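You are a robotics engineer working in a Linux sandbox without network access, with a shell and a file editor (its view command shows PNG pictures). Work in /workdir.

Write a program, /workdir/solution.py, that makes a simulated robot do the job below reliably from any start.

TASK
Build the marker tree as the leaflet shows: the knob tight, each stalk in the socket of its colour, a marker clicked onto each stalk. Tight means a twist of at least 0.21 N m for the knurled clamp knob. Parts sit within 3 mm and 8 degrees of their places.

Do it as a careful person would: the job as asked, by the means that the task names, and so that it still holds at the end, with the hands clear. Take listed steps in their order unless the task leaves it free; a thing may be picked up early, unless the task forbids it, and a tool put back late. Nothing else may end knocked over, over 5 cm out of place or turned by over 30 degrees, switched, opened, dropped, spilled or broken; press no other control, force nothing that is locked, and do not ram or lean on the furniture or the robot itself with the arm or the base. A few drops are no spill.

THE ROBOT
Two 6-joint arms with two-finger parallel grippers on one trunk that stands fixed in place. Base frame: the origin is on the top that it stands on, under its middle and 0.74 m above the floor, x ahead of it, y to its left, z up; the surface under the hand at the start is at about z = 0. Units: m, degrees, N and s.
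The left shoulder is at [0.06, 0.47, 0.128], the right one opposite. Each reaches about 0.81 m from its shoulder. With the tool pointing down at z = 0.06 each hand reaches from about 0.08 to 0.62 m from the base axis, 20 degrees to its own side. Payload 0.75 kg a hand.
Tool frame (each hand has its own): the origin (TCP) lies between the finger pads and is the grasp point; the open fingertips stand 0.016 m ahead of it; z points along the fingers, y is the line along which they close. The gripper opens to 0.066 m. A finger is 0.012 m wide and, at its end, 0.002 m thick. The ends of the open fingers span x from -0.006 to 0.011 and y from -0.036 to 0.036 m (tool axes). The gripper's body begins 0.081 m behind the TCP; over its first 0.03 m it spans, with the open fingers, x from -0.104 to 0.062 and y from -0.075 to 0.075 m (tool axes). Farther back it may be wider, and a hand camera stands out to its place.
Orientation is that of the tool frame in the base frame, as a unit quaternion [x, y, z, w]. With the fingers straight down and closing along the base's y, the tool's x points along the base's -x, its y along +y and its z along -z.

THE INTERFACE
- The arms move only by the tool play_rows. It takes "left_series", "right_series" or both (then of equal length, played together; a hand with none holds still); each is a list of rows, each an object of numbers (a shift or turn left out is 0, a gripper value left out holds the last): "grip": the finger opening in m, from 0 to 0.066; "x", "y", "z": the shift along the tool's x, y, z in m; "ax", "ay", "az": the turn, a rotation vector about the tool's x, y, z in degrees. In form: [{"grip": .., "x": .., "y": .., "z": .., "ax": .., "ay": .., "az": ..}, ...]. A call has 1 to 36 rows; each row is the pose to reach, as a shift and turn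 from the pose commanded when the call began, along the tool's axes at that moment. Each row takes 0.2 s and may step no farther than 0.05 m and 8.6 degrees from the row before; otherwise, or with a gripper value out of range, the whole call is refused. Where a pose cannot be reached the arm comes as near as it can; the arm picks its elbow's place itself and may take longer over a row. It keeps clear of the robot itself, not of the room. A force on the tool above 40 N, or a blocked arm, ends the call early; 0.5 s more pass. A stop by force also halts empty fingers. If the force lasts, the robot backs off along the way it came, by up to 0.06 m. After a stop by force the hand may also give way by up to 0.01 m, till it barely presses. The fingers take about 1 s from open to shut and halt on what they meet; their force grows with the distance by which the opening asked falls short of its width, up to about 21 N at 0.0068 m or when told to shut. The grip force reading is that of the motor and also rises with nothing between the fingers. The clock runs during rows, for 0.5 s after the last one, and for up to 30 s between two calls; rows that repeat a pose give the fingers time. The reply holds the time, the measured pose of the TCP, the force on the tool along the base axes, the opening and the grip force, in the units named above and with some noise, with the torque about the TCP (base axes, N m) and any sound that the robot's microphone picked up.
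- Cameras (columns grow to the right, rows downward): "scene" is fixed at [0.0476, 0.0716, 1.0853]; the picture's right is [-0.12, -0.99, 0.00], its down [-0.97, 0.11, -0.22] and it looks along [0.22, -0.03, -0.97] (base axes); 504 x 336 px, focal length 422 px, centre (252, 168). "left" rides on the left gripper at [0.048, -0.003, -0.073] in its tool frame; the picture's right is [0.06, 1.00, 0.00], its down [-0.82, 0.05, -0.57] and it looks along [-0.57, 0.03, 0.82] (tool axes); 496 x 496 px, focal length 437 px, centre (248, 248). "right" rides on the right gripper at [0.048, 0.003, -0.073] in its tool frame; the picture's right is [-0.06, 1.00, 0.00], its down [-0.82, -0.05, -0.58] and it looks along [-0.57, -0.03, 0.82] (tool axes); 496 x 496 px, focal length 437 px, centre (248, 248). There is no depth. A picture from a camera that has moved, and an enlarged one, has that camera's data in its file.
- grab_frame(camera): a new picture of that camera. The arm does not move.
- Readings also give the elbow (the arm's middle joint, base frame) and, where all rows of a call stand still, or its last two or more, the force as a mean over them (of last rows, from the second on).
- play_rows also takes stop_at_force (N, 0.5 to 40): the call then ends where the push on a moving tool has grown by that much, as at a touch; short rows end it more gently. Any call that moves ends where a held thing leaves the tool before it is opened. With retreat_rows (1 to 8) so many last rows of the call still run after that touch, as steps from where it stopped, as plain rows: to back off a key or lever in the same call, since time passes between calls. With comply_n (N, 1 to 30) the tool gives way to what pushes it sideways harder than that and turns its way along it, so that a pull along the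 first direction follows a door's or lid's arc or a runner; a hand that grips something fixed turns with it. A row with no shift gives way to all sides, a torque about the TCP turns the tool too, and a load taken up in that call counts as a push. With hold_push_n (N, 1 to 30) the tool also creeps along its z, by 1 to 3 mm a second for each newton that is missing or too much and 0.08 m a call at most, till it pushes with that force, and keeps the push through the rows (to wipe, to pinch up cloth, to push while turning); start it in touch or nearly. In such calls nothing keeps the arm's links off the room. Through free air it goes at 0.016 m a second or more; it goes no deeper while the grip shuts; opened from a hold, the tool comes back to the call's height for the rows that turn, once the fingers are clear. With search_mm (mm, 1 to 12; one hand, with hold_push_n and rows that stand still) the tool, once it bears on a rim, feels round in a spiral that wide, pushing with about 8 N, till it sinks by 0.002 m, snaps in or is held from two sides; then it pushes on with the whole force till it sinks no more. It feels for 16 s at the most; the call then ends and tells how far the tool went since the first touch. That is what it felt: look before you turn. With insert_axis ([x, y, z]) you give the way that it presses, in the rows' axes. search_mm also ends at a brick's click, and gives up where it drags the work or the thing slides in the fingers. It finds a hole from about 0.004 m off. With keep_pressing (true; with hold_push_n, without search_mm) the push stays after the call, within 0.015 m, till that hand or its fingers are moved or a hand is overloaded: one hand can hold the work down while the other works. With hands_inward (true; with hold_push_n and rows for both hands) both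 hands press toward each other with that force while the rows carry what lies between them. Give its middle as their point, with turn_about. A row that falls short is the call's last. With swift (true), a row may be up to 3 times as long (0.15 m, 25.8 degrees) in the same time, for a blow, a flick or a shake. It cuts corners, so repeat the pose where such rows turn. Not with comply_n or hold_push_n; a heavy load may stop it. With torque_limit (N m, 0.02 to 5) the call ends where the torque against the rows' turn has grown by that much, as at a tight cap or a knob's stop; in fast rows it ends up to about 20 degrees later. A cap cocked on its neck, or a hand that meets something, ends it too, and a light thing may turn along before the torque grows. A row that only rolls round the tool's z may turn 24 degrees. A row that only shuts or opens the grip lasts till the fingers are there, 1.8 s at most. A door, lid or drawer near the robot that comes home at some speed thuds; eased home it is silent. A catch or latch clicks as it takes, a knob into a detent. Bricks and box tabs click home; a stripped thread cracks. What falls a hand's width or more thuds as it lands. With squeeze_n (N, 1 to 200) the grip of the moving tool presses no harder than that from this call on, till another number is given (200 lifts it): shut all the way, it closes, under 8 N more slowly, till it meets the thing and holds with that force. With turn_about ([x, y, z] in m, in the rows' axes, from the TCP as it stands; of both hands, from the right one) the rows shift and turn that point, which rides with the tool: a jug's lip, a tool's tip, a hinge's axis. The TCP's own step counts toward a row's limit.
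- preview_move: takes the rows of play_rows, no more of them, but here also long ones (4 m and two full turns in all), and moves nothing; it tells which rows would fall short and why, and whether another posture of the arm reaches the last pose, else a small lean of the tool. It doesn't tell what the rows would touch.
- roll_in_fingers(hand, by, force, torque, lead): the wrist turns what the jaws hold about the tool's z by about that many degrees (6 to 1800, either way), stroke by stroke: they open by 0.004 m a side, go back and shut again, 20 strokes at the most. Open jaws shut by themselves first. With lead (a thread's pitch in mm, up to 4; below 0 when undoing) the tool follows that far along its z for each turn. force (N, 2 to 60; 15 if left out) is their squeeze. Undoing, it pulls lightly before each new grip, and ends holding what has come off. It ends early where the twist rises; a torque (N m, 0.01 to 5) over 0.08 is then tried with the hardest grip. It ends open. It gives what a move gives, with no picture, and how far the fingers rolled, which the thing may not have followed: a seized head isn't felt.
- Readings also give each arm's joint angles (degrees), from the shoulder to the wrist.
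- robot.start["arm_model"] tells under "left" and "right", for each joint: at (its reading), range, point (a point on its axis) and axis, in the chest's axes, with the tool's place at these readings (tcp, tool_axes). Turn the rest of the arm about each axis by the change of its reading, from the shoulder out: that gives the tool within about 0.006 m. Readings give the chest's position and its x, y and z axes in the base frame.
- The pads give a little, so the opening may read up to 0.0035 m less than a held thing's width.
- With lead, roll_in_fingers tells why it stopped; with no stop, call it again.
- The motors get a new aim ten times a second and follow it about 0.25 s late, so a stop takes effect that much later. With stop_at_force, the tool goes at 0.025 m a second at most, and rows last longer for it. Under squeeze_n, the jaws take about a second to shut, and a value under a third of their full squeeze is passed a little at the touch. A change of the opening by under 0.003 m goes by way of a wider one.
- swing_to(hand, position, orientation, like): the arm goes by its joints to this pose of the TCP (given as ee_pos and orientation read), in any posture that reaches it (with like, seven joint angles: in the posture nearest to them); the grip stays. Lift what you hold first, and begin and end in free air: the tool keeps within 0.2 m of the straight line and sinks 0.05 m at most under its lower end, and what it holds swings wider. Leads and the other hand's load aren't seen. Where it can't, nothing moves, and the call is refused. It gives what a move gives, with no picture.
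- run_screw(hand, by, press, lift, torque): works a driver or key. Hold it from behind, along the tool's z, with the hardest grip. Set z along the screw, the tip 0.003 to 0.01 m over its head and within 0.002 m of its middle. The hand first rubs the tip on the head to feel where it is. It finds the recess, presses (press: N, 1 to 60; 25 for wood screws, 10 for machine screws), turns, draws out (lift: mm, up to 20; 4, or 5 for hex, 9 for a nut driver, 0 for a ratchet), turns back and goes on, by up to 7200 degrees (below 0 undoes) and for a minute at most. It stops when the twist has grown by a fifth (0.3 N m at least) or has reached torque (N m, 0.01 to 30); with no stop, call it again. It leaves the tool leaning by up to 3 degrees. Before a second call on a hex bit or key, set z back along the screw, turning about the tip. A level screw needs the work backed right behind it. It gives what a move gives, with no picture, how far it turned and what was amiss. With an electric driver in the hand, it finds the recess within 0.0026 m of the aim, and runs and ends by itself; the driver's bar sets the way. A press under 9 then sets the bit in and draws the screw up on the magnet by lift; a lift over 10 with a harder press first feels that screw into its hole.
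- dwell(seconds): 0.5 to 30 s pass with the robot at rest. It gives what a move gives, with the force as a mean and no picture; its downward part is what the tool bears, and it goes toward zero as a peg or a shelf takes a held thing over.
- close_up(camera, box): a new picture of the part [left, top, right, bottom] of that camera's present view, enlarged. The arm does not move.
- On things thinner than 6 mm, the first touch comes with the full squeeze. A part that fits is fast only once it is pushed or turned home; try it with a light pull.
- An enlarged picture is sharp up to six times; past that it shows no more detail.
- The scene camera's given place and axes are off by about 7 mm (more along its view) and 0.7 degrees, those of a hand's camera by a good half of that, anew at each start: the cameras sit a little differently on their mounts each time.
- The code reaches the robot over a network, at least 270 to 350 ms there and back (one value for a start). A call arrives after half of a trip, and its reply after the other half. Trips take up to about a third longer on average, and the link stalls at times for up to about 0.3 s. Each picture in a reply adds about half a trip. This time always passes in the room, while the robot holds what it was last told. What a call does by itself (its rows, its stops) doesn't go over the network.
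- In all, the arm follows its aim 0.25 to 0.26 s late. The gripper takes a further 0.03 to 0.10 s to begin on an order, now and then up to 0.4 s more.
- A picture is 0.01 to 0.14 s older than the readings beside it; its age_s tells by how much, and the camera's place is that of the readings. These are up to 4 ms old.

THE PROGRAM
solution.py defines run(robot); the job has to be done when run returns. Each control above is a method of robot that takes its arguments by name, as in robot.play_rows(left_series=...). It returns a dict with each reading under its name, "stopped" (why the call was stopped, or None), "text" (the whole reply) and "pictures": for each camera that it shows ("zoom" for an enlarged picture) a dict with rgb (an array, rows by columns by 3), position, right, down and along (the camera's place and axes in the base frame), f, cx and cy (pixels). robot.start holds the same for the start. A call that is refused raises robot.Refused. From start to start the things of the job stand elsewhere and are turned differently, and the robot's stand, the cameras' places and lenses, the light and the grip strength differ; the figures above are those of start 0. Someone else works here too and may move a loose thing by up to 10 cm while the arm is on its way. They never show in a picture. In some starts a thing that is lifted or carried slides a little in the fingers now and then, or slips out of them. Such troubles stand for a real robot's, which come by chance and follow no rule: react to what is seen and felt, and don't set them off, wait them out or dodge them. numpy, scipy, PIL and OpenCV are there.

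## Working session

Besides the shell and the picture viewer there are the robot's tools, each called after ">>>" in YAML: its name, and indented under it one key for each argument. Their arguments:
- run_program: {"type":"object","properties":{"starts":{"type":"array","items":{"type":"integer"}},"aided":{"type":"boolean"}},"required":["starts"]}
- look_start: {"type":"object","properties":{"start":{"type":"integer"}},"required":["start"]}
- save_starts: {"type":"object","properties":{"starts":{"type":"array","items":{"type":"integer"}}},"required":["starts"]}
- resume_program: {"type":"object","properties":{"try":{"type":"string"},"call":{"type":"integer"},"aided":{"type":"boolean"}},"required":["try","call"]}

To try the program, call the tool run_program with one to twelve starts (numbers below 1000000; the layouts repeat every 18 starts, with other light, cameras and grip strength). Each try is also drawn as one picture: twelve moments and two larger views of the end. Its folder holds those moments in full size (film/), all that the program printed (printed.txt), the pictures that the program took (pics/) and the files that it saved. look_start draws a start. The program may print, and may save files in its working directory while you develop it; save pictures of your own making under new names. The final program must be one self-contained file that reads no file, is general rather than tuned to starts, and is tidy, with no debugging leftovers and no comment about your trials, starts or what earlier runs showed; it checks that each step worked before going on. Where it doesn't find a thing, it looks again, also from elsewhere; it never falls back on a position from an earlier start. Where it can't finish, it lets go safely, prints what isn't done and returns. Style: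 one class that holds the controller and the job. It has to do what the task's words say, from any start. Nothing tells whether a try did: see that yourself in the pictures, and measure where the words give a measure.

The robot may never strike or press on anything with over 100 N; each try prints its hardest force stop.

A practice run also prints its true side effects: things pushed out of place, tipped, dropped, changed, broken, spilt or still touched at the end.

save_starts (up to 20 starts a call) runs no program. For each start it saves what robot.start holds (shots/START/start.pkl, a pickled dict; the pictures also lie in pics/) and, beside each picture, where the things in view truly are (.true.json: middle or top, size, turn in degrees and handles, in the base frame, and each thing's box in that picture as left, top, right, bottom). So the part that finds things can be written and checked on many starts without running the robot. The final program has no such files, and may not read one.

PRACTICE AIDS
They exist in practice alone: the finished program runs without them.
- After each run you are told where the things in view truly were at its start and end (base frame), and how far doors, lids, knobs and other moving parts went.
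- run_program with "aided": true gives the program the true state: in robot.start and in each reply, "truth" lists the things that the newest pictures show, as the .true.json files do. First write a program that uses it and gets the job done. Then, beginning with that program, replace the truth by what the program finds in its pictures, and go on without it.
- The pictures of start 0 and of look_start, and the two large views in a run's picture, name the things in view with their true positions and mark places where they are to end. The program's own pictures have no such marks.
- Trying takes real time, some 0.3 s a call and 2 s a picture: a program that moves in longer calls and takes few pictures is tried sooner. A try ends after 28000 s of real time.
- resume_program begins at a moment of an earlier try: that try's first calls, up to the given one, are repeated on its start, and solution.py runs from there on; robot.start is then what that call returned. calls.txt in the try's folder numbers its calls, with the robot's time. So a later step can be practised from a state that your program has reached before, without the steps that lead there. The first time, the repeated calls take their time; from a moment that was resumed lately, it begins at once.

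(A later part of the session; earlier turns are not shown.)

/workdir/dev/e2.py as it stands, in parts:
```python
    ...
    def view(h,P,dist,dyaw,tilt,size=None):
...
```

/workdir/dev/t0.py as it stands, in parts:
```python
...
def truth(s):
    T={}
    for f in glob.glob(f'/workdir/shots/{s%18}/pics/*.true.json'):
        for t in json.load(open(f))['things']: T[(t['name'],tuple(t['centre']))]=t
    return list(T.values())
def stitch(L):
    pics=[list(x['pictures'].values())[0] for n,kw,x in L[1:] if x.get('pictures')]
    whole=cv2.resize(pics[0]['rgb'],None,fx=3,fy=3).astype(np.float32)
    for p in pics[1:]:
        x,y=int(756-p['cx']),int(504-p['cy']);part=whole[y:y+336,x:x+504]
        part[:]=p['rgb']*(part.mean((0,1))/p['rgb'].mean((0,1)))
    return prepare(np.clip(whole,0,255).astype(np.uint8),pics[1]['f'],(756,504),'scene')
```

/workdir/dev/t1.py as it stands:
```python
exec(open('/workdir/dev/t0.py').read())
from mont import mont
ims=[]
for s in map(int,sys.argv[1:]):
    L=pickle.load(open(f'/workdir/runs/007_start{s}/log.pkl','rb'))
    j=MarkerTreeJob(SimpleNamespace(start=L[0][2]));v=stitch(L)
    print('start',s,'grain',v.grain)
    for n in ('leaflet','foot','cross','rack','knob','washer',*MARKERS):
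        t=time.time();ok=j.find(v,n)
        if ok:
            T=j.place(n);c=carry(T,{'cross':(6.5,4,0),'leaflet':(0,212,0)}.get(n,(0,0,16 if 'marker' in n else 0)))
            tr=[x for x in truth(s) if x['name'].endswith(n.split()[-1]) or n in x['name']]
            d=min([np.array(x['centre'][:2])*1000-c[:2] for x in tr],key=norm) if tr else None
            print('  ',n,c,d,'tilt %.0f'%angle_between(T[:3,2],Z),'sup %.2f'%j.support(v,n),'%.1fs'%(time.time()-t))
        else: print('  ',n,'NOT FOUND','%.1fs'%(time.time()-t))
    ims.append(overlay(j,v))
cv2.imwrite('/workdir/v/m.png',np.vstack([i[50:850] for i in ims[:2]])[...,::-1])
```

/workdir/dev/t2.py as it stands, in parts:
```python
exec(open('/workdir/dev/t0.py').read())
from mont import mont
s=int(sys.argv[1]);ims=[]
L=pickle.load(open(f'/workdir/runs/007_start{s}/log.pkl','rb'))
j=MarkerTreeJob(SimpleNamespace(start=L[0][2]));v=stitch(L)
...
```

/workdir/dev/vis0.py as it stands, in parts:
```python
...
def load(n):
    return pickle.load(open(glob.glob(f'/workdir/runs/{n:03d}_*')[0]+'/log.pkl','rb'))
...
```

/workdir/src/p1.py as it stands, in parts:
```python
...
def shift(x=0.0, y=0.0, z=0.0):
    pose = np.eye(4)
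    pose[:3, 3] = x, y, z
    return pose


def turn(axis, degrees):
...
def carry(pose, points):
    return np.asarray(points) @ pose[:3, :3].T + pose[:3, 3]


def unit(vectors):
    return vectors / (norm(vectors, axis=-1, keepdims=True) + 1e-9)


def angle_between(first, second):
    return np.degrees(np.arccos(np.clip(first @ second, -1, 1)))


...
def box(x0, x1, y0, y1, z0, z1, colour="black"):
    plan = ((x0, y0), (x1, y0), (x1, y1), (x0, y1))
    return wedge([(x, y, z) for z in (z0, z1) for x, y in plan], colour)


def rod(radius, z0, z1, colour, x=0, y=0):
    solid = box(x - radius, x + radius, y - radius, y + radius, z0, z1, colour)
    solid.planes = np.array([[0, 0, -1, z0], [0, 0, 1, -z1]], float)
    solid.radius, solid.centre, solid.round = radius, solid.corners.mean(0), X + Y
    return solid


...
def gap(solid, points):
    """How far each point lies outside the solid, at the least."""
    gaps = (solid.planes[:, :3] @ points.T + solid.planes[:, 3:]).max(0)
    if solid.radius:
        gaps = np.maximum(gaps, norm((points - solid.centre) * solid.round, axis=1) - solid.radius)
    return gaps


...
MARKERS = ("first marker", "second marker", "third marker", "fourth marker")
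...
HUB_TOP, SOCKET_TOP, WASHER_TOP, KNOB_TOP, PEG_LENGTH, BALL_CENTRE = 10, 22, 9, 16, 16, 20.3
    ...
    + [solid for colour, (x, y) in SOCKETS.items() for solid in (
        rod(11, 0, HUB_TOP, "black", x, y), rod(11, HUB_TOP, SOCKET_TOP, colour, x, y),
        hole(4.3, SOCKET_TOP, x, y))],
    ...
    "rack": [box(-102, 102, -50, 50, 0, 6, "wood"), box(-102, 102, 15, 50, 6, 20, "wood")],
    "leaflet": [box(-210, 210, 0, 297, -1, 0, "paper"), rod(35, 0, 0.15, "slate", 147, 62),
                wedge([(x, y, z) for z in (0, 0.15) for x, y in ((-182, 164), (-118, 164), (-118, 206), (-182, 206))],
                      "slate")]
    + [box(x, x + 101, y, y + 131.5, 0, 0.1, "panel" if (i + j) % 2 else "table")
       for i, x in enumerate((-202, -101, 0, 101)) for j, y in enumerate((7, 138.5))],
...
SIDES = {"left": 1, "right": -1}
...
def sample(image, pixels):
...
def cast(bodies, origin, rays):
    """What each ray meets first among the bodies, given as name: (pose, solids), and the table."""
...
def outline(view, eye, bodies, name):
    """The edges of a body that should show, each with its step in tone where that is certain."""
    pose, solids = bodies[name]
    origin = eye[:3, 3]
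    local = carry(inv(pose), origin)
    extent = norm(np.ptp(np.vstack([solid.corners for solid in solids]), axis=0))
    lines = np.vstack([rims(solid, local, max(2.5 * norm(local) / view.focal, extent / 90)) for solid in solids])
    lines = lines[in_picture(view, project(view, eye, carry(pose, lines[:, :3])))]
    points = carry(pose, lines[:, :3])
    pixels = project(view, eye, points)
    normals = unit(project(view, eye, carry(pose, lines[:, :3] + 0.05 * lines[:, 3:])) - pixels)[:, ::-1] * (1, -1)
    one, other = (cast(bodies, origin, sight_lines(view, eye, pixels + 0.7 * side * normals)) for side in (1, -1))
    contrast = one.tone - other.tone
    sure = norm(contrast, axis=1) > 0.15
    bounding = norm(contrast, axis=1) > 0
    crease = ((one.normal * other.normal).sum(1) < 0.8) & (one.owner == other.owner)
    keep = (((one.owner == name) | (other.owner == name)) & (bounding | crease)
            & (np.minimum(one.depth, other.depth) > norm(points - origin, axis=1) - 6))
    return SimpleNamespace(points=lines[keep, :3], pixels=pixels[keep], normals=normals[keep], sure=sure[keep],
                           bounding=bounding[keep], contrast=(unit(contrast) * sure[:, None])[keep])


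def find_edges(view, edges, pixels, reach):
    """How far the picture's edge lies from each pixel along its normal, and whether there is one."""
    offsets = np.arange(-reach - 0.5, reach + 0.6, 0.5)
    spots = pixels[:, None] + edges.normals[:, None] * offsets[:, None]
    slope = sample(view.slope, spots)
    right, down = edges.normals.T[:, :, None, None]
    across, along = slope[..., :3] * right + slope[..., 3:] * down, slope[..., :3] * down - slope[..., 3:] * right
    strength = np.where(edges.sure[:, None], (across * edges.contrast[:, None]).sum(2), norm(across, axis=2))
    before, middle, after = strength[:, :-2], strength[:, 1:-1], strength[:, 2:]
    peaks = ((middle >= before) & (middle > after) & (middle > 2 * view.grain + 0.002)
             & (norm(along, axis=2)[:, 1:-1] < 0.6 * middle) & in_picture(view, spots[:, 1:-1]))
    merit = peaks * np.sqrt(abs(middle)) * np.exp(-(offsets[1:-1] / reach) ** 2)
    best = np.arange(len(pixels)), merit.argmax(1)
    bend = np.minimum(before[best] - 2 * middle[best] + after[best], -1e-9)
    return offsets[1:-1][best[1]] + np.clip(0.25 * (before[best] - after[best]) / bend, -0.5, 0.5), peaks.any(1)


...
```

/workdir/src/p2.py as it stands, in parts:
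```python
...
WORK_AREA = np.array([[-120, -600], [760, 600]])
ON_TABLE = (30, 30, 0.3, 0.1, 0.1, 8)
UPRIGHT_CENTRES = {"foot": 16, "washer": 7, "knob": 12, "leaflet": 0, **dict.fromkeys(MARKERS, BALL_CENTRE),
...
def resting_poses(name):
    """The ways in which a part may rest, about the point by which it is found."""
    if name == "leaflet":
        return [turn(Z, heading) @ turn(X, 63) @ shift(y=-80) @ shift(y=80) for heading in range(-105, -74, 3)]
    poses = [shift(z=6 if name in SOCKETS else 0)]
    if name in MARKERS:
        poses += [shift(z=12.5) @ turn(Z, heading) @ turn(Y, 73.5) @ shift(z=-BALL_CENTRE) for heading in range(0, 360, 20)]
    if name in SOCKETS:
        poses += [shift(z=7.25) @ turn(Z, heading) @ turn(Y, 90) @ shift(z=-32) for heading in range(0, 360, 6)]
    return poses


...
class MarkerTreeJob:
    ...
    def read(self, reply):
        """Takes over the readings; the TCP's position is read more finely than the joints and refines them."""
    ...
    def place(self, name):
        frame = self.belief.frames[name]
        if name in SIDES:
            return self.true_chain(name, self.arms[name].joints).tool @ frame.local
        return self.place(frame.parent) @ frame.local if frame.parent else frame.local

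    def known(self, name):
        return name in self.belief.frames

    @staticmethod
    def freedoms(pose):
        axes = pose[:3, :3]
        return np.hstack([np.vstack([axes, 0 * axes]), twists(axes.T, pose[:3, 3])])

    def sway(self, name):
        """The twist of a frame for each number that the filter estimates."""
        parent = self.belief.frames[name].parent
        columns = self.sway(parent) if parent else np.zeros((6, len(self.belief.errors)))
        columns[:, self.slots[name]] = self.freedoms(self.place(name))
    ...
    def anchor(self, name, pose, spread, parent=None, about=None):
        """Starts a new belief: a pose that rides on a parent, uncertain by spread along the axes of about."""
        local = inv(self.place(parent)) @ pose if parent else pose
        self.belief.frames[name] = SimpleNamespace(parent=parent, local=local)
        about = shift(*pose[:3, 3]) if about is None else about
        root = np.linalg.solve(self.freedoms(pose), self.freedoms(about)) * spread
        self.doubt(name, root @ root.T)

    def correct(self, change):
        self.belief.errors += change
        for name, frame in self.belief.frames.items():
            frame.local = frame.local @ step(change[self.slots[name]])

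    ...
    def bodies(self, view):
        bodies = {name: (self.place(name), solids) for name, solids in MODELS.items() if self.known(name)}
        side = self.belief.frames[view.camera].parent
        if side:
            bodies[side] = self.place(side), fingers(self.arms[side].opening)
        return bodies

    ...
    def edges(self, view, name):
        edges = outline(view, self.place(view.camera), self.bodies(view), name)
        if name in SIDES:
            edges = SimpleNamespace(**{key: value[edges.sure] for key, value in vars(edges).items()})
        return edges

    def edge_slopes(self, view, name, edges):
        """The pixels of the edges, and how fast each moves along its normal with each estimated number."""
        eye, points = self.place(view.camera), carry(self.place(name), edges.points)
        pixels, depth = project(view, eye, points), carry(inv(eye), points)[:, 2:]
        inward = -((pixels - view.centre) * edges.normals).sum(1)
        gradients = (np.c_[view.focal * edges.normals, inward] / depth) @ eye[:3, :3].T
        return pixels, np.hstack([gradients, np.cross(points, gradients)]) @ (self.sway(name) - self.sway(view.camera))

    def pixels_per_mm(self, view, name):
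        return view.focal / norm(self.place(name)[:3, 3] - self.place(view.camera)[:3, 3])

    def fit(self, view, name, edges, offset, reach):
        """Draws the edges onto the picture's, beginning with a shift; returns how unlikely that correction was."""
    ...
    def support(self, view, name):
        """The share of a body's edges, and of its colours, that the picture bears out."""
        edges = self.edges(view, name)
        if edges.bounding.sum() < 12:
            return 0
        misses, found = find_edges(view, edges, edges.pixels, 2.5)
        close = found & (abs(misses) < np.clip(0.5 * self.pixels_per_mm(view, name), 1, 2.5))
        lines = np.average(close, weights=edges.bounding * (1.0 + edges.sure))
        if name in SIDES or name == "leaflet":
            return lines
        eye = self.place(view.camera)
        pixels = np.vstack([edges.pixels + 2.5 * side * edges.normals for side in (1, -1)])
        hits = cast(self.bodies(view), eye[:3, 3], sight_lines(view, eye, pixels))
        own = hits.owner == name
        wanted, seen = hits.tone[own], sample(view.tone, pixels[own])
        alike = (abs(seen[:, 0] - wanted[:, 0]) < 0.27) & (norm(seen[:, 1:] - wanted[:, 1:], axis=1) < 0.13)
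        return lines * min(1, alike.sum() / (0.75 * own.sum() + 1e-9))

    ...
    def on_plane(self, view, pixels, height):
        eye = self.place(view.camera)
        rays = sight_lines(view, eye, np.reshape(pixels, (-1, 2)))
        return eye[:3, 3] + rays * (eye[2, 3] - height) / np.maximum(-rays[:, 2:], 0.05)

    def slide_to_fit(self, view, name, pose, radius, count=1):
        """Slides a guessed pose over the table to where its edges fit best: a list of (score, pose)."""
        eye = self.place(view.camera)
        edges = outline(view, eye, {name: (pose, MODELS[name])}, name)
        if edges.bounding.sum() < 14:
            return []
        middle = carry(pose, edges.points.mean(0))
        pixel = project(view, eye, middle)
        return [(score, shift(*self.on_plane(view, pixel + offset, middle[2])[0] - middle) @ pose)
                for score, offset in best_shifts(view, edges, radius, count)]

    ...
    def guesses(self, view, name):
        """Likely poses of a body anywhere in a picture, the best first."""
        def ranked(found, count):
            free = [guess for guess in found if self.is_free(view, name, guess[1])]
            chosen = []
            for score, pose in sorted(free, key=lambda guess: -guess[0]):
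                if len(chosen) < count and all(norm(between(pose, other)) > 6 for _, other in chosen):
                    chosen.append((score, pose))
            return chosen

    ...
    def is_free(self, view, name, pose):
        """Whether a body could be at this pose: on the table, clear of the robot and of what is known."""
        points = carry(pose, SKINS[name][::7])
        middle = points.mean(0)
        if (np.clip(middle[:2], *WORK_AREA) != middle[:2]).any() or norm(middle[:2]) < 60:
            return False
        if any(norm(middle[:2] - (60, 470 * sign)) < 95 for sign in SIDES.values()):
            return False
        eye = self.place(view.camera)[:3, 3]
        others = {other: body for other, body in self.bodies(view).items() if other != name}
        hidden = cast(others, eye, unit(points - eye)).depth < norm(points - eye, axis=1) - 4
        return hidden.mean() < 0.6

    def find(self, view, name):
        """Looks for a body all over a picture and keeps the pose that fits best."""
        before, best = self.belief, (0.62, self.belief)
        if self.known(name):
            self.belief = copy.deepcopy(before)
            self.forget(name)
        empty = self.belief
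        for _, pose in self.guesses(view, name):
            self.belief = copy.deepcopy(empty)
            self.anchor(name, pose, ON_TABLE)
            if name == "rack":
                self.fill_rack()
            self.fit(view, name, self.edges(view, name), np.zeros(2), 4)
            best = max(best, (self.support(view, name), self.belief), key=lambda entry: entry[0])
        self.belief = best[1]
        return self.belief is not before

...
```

View /workdir/v/m.png

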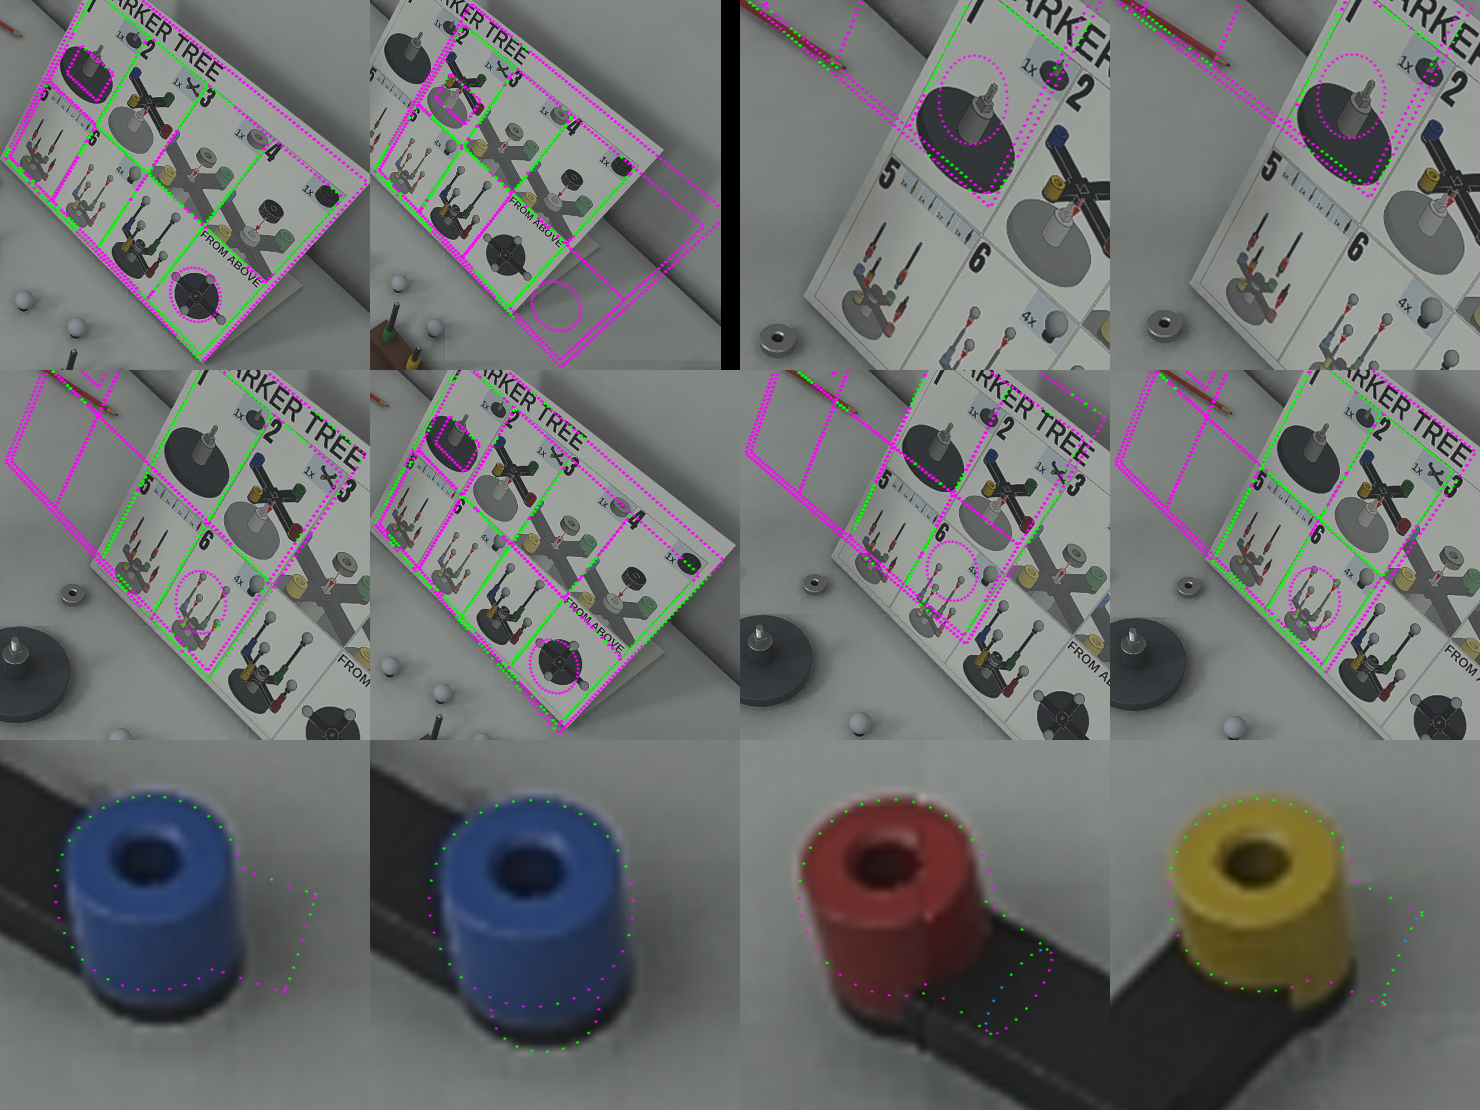

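```bash
cd /workdir/src; cat > /workdir/dev/ed.py <<'E'
def rep(f,a,b,n=1):
    f='/workdir/src/'+f;s=open(f).read()
    assert s.count(a)==n,(s.count(a),a[:60])
    open(f,'w').write(s.replace(a,b))
def between(f,a,b,new):
    f='/workdir/src/'+f;s=open(f).read()
    assert s.count(a)==1,(s.count(a),a[:60])
    i=s.index(a);k=s.index(b,i+len(a)) if b else len(s)
    open(f,'w').write(s[:i]+new+s[k:])
E
cat > /tmp/e.py <<'E'
from ed import *
between('p1.py','''    "leaflet": [box''','''    + [box(x, x + 101''','''    "leaflet": [box(-210, 210, 0, 297, -1, 0, "paper"), rod(34, 0, 0.15, "slate", 147, 62)]
''')
rep('p1.py','rod(11, 0, HUB_TOP, "black", x, y), rod(11, HUB_TOP, SOCKET_TOP, colour, x, y)','rod(11, 0, 4, "black", x, y), rod(11, 4, SOCKET_TOP, colour, x, y)')
between('p1.py','''    return SimpleNamespace(points=lines[keep''','''def find_edges''','''    if name in SIDES:
        keep &= sure
    inner = [(hits, side, keep & (hits.owner == name)) for hits, side in ((one, 2.5), (other, -2.5))]
    return SimpleNamespace(points=lines[keep, :3], pixels=pixels[keep], normals=normals[keep], sure=sure[keep],
                           bounding=bounding[keep], contrast=(unit(contrast) * sure[:, None])[keep],
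                           patches=np.vstack([(pixels + side * normals)[own] for _, side, own in inner]),
                           tones=np.vstack([hits.tone[own] for hits, _, own in inner]))


def likeness(view, edges, offset=0):
    """1 if the picture has the body's colours just inside its edges, less if not."""
    miss = sample(view.tone, edges.patches + offset) - edges.tones
    return min(1, np.mean((abs(miss[:, 0]) < 0.27) & (norm(miss[:, 1:], axis=1) < 0.13)) / 0.75)


''')
between('p2.py','''        edges = outline(view, self.place(view.camera), self.bodies(view), name)''','''    def edge_slopes''','''        return outline(view, self.place(view.camera), self.bodies(view), name)

''')
between('p2.py','''        misses, found = find_edges(view, edges, edges.pixels, 2.5)''','''    def see''','''        misses, found = find_edges(view, edges, edges.pixels, 3)
        close = found & (abs(misses) < np.clip((3 if name == "leaflet" else 0.5) * self.pixels_per_mm(view, name), 1, 3))
        return np.average(close, weights=edges.bounding * (1.0 + edges.sure)) * likeness(view, edges)

''')
rep('p2.py','''        return [(score, shift(*self.on_plane(view, pixel + offset, middle[2])[0] - middle) @ pose)''','''        return [(score * likeness(view, edges, offset), shift(*self.on_plane(view, pixel + offset, middle[2])[0] - middle) @ pose)''')
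rep('p2.py','''        hidden = cast(''','''        sunk = np.any([gap(solid, carry(inv(place), points)) < 0.5 for place, solids in others.values() for solid in solids]
                      + [np.zeros(len(points), bool)], axis=0)
        hidden = cast(''')
rep('p2.py','return hidden.mean() < 0.6','return hidden.mean() < 0.6 and sunk.mean() < 0.3')
rep('p2.py','''            free = [guess for guess in found if self.is_free(view, name, guess[1])]
            chosen = []
            for score, pose in sorted(free, key=lambda guess: -guess[0]):
                if len(chosen) < count and all(norm(between(pose, other)) > 6 for _, other in chosen):
''','''            chosen = []
            for score, pose in sorted(found, key=lambda guess: -guess[0]):
                if (len(chosen) < count and all(norm(between(pose, other)) > 6 for _, other in chosen)
                        and self.is_free(view, name, pose)):
''')
rep('p2.py','turn(X, 63) @ shift(y=-80) @ shift(y=80) for','turn(X, 63) for')
E
PYTHONPATH=/workdir/dev python3 /tmp/e.py; cd ../dev; cat > t3.py <<'E'
exec(open('/workdir/dev/t0.py').read())
L=pickle.load(open('/workdir/runs/007_start12/log.pkl','rb'))
j=MarkerTreeJob(SimpleNamespace(start=L[0][2]));v=stitch(L)
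j.find(v,'foot');e=j.edges(v,'foot');p0,S=j.edge_slopes(v,'foot',e)
x=np.random.randn(S.shape[1])*.01;j.correct(x);p1,_=j.edge_slopes(v,'foot',e)
print(abs(((p1-p0)*e.normals).sum(1)-S@x).max(),abs(S@x).max())
for s in (3,5,7,9,12,16):
    L=pickle.load(open(f'/workdir/runs/007_start{s}/log.pkl','rb'))
    j=MarkerTreeJob(SimpleNamespace(start=L[0][2]));v=stitch(L)
    g=j.guesses(v,'leaflet');print(s,[(round(float(a),2),p[:2,3]) for a,p in g[:3]])
    j.anchor('leaflet',g[0][1],(30,30,3,2,2,5));j.fit(v,'leaflet',j.edges(v,'leaflet'),np.zeros(2),8);T=j.place('leaflet')
    print('   ',T[:3,3],angle_between(T[:3,2],Z),j.support(v,'leaflet'),j.belief.errors[j.slots['scene']],[t['centre'] for t in truth(s) if t['name']=='leaflet'])
E
python3 t3.py
```

```text
4.620544201749954e-06 0.2998160665139824
3 [(0.41, array([544.8,  -6.4])), (0.34, array([537.4,  -9.6])), (0.32, array([539. ,  -1.5]))]
    [528.1  -5.    1.4] 60.58716478131769 0.9591539022611233 [-0.1  2.5 12.6 -0.2  0.1 -0. ] []
5 [(0.25, array([439.2, -12.7])), (0.21, array([440.5,  -5.4])), (0.17, array([430.3,  87.5]))]
    [430.1  -4.9   0.8] 60.586568117898345 0.8863636363636364 [ 0.   3.3  3.6 -0.1 -0.   0.1] [[0.542, -0.038, 0.133]]
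7 [(0.21, array([431.1, 154.6])), (0.17, array([434.5, 148.9])), (0.16, array([436.1,  51.2]))]
    [397.2 123.4   1.3] 61.30265059834418 0.8433799784714747 [ 0.   6.   8.1 -0.5  0.1 -0.1] [[0.509, 0.142, 0.133]]
9 [(0.3, array([420.2,  77.4])), (0.19, array([415.4,  75.2])), (0.18, array([426.5,  80.8]))]
    [406.9  85.3   1.2] 59.252499762691365 0.882766072393301 [-0.1  5.6  8.7 -0.1 -0.1  0.1] [[0.518, 0.072, 0.133]]
12 [(0.25, array([464. ,  56.8])), (0.24, array([460.6,  50.6])), (0.22, array([ 535.1, -347.3]))]
    [450.7  45.9   1.1] 60.047858201686694 0.8553215077605322 [-0.   4.3  9.8 -0.2  0.1 -0.1] [[0.535, 0.043, 0.133]]
16 [(0.32, array([437.7, 186.6])), (0.24, array([442. , 192.5])), (0.23, array([443.1,  85.9]))]
    [427.5 179.8   1. ] 60.667913874594454 0.892632781267847 [ 0.1  2.6 10.1 -0.1  0.1 -0. ] [[0.53, 0.183, 0.133]]
```

```bash
cd /workdir/dev; cat > /tmp/e.py <<'E'
from ed import *
rep('p2.py','turn(X, 63) for','turn(X, 60.3) for')
rep('p2.py','self.anchor(name, pose, ON_TABLE)','self.anchor(name, pose, LEANING if name == "leaflet" else ON_TABLE)')
rep('p2.py','ON_TABLE = (30, 30, 0.3, 0.1, 0.1, 8)','ON_TABLE, LEANING = (30, 30, 0.3, 0.1, 0.1, 8), (30, 30, 10, 1, 1, 5)')
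rep('p1.py','box(-210, 210, 0, 297, -1, 0, "paper")','box(-210, 210, 0, 302, -1, 0, "paper")')
rep('p2.py','self.fit(view, name, self.edges(view, name), np.zeros(2), 4)','self.fit(view, name, self.edges(view, name), np.zeros(2), 7 if name == "leaflet" else 4)')
E
PYTHONPATH=/workdir/dev python3 /tmp/e.py; (python3 t1.py 3 5 9 > /tmp/a.txt &  python3 t1.py 7 16 12; wait); cat /tmp/a.txt
```

```text
start 7 grain 0.004516636021435261
   leaflet [526.5 151.  185.8] [-17.5  -9. ] tilt 60 sup 0.88 15.2s
   foot [203.7  14.6  -0. ] [-7.7 -9.6] tilt 0 sup 0.76 3.5s
   cross NOT FOUND 1.5s
   rack [ 151.9 -189.     0.1] [-5.9 -3. ] tilt 0 sup 0.89 1.3s
   knob NOT FOUND 2.4s
   washer [369.4 199.5  -0. ] [-6.4 -8.5] tilt 0 sup 0.79 1.9s
   first marker [92.6 -4.8 16. ] [-3.6 -4.2] tilt 0 sup 0.86 5.2s
   second marker [   7.9 -176.7   11.3] [-3.9 -2.3] tilt 74 sup 0.83 3.8s
   third marker [ 370.1 -345.8   16. ] [-9.1 -3.2] tilt 0 sup 0.81 3.9s
   fourth marker NOT FOUND 2.3s
start 16 grain 0.00373921194113791
   leaflet [530.1 189.6 188. ] [-0.1 -6.6] tilt 61 sup 0.96 13.2s
   foot [296.5  87.1  -0. ] [ 7.5 -7.1] tilt 0 sup 0.92 3.0s
   cross [192.7 311.   -0. ] [10.3 -7. ] tilt 0 sup 0.85 3.9s
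   rack [ 172.9 -161.8    0.1] [ 7.1 -8.2] tilt 0 sup 0.98 1.1s
   knob [282.2 -54.7  -0. ] [ 6.8 -8.3] tilt 0 sup 1.00 3.4s
   washer [ 379.  -128.6    0. ] [ 8.  -9.4] tilt 0 sup 0.82 3.0s
   first marker [ 136.2 -136.8   16. ] [ 6.8 -8.2] tilt 0 sup 1.00 12.3s
   second marker NOT FOUND 5.2s
   third marker NOT FOUND 7.9s
   fourth marker NOT FOUND 2.4s
start 12 grain 0.001618082751519978
   leaflet [557.   49.7 187.8] [-22.   -6.7] tilt 60 sup 0.95 21.9s
   foot [279.6 176.6  -0. ] [-10.6  -9.6] tilt 0 sup 0.86 1.8s
   cross [268.  392.4  -0. ] [-10.  -10.4] tilt 0 sup 0.88 1.4s
   rack [ 248.  -172.2    0.1] [-8.  -7.8] tilt 0 sup 0.98 1.0s
   knob [ 111.8 -146.9   -0. ] [-6.8 -8.1] tilt 0 sup 1.00 1.6s
   washer [397.5 234.4  -0. ] [-9.5 -9.4] tilt 0 sup 0.84 1.8s
   first marker [319.2  36.6  16. ] [-9.2 -8.6] tilt 0 sup 0.83 12.9s
   second marker [ 342.2 -236.1   16. ] [-9.2 -6.9] tilt 0 sup 0.87 1.8s
   third marker [351.3 -34.8  16. ] [-10.3  -8.2] tilt 0 sup 0.76 1.2s
   fourth marker [ 348.2 -120.    16. ] [-10.2  -7. ] tilt 0 sup 0.68 1.2s
start 3 grain 0.0017748401733115315
   leaflet [632.2 -11.  190.9] None tilt 60 sup 0.96 16.9s
   foot [191.4 -20.8   0. ] [ 0.6 -1.2] tilt 0 sup 0.94 3.5s
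   cross [380.8 214.9  -0. ] [ 0.2 -2.9] tilt 0 sup 0.86 3.7s
   rack [ 174.9 -296.4    0. ] [-0.9 -2.6] tilt 0 sup 0.91 1.5s
   knob [344.2 -21.   -0. ] [-0.2 -3. ] tilt 0 sup 1.00 5.2s
   washer [ 387.9 -211.8   -0. ] [ 0.1 -3.2] tilt 0 sup 0.99 4.2s
   first marker [ 469.6 -334.9   16. ] [-1.6 -2.1] tilt 0 sup 0.83 4.2s
   second marker [ 357.7 -313.4   16. ] [-2.7 -1.6] tilt 0 sup 0.73 2.8s
   third marker [ 384.2 -209.    16.1] [-92.2  25. ] tilt 0 sup 0.75 2.4s
   fourth marker [ 284.8 -326.2   16. ] [-2.8 -2.8] tilt 0 sup 0.68 2.3s
start 5 grain 0.0053705088794231415
   leaflet [567.1 -20.1 180. ] [-25.1 -17.9] tilt 60 sup 0.91 14.6s
   foot [350.9 -46.9  -0. ] [-10.9 -10.1] tilt 0 sup 0.78 2.3s
   cross [113.2 304.4   0. ] [ -2.2 -13.4] tilt 0 sup 0.71 2.4s
   rack [ 235.7 -303.     0. ] [ -7.7 -10. ] tilt 0 sup 0.96 2.2s
   knob [ 94.3 -18.3  -0. ] [ -4.3 -11.7] tilt 0 sup 1.00 1.3s
   washer NOT FOUND 11.6s
   first marker [  15.4 -205.7   16. ] [-4.4 -8.3] tilt 0 sup 0.80 4.6s
   second marker [ 397.6 -148.7   16. ] [ -9.6 -11.3] tilt 0 sup 0.80 7.5s
   third marker [ 418.2 -358.4   16. ] [-11.2  -9.6] tilt 0 sup 0.79 2.3s
   fourth marker [223.4 -25.6  16. ] [ -6.4 -12.4] tilt 0 sup 0.76 2.1s
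start 9 grain 0.0028713722713291645
   leaflet [523.7  80.7 184.5] [-5.7 -8.7] tilt 60 sup 0.95 21.2s
   foot [294.6 167.7  -0. ] [ 3.4 -6.7] tilt 0 sup 0.91 1.3s
   cross NOT FOUND 0.8s
   rack [ 183.4 -123.     0. ] [ 5.6 -6. ] tilt 0 sup 0.95 0.5s
   knob [ 299.4 -164.1   -0. ] [ 4.6 -5.9] tilt 0 sup 1.00 1.2s
   washer [162.1 170.6  -0. ] [ 4.9 -7.6] tilt 0 sup 0.81 0.9s
   first marker [ 447.6 -237.9   16. ] [ 4.4 -5.1] tilt 0 sup 0.93 1.5s
   second marker [290.9  64.4  16. ] [ 4.1 -7.4] tilt 0 sup 0.85 2.0s
   third marker [ 262.  -269.1   16. ] [ 5.  -5.9] tilt 0 sup 0.83 12.2s
   fourth marker [ 214.3 -263.5   16. ] [ 5.7 -5.5] tilt 0 sup 0.82 1.4s
```

```bash
cd /workdir/dev; export OMP_NUM_THREADS=1 OPENBLAS_NUM_THREADS=1; cat > /tmp/e.py <<'E'
from ed import *
between('p2.py','''        hidden = cast(''','''    def find(''','''        hits = cast(others, eye, unit(points - eye))
        taken = (hits.depth < norm(points - eye, axis=1) - 4) | np.isin(hits.owner, ("washer", "knob", *MARKERS))
        return taken.mean() < 0.6 and sunk.mean() < 0.3

''')
E
PYTHONPATH=/workdir/dev python3 /tmp/e.py; cat > t4.py <<'E'
exec(open('/workdir/dev/t0.py').read())
ims=[]
for s,(x,y) in ((16,(700,200)),(9,(100,200)),(5,(450,150)),(3,(800,200))):
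    L=pickle.load(open(f'/workdir/runs/007_start{s}/log.pkl','rb'));v=stitch(L)
    print(s,[(t['name'][-6:],t['centre']) for t in truth(s) if t['name'][-6:] in('marker','washer',' cross')])
    ims.append(v.rgb[y:y+500,x:x+700])
cv2.imwrite('../v/m.png',np.vstack([np.hstack(ims[:2]),np.hstack(ims[2:])])[...,::-1])
E
python3 t4.py
```

```text
16 [(' cross', [0.203, 0.304, 0.011]), ('washer', [0.387, -0.138, 0.005]), ('marker', [0.142, 0.04, 0.016]), ('marker', [0.375, -0.189, 0.016]), ('marker', [0.072, 0.067, 0.016]), ('marker', [0.143, -0.145, 0.022])]
9 [(' cross', [0.184, 0.333, 0.011]), ('washer', [0.167, 0.163, 0.005]), ('marker', [0.295, 0.057, 0.016]), ('marker', [0.452, -0.243, 0.016]), ('marker', [0.267, -0.275, 0.016]), ('marker', [0.22, -0.269, 0.016])]
5 [(' cross', [0.111, 0.291, 0.011]), ('washer', [0.336, 0.105, 0.005]), ('marker', [0.388, -0.16, 0.016]), ('marker', [0.217, -0.038, 0.016]), ('marker', [0.011, -0.214, 0.016]), ('marker', [0.407, -0.368, 0.016])]
3 [(' cross', [0.381, 0.212, 0.011]), ('washer', [0.388, -0.215, 0.005]), ('marker', [0.292, -0.184, 0.016]), ('marker', [0.468, -0.337, 0.016]), ('marker', [0.282, -0.329, 0.016]), ('marker', [0.355, -0.315, 0.016])]
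```

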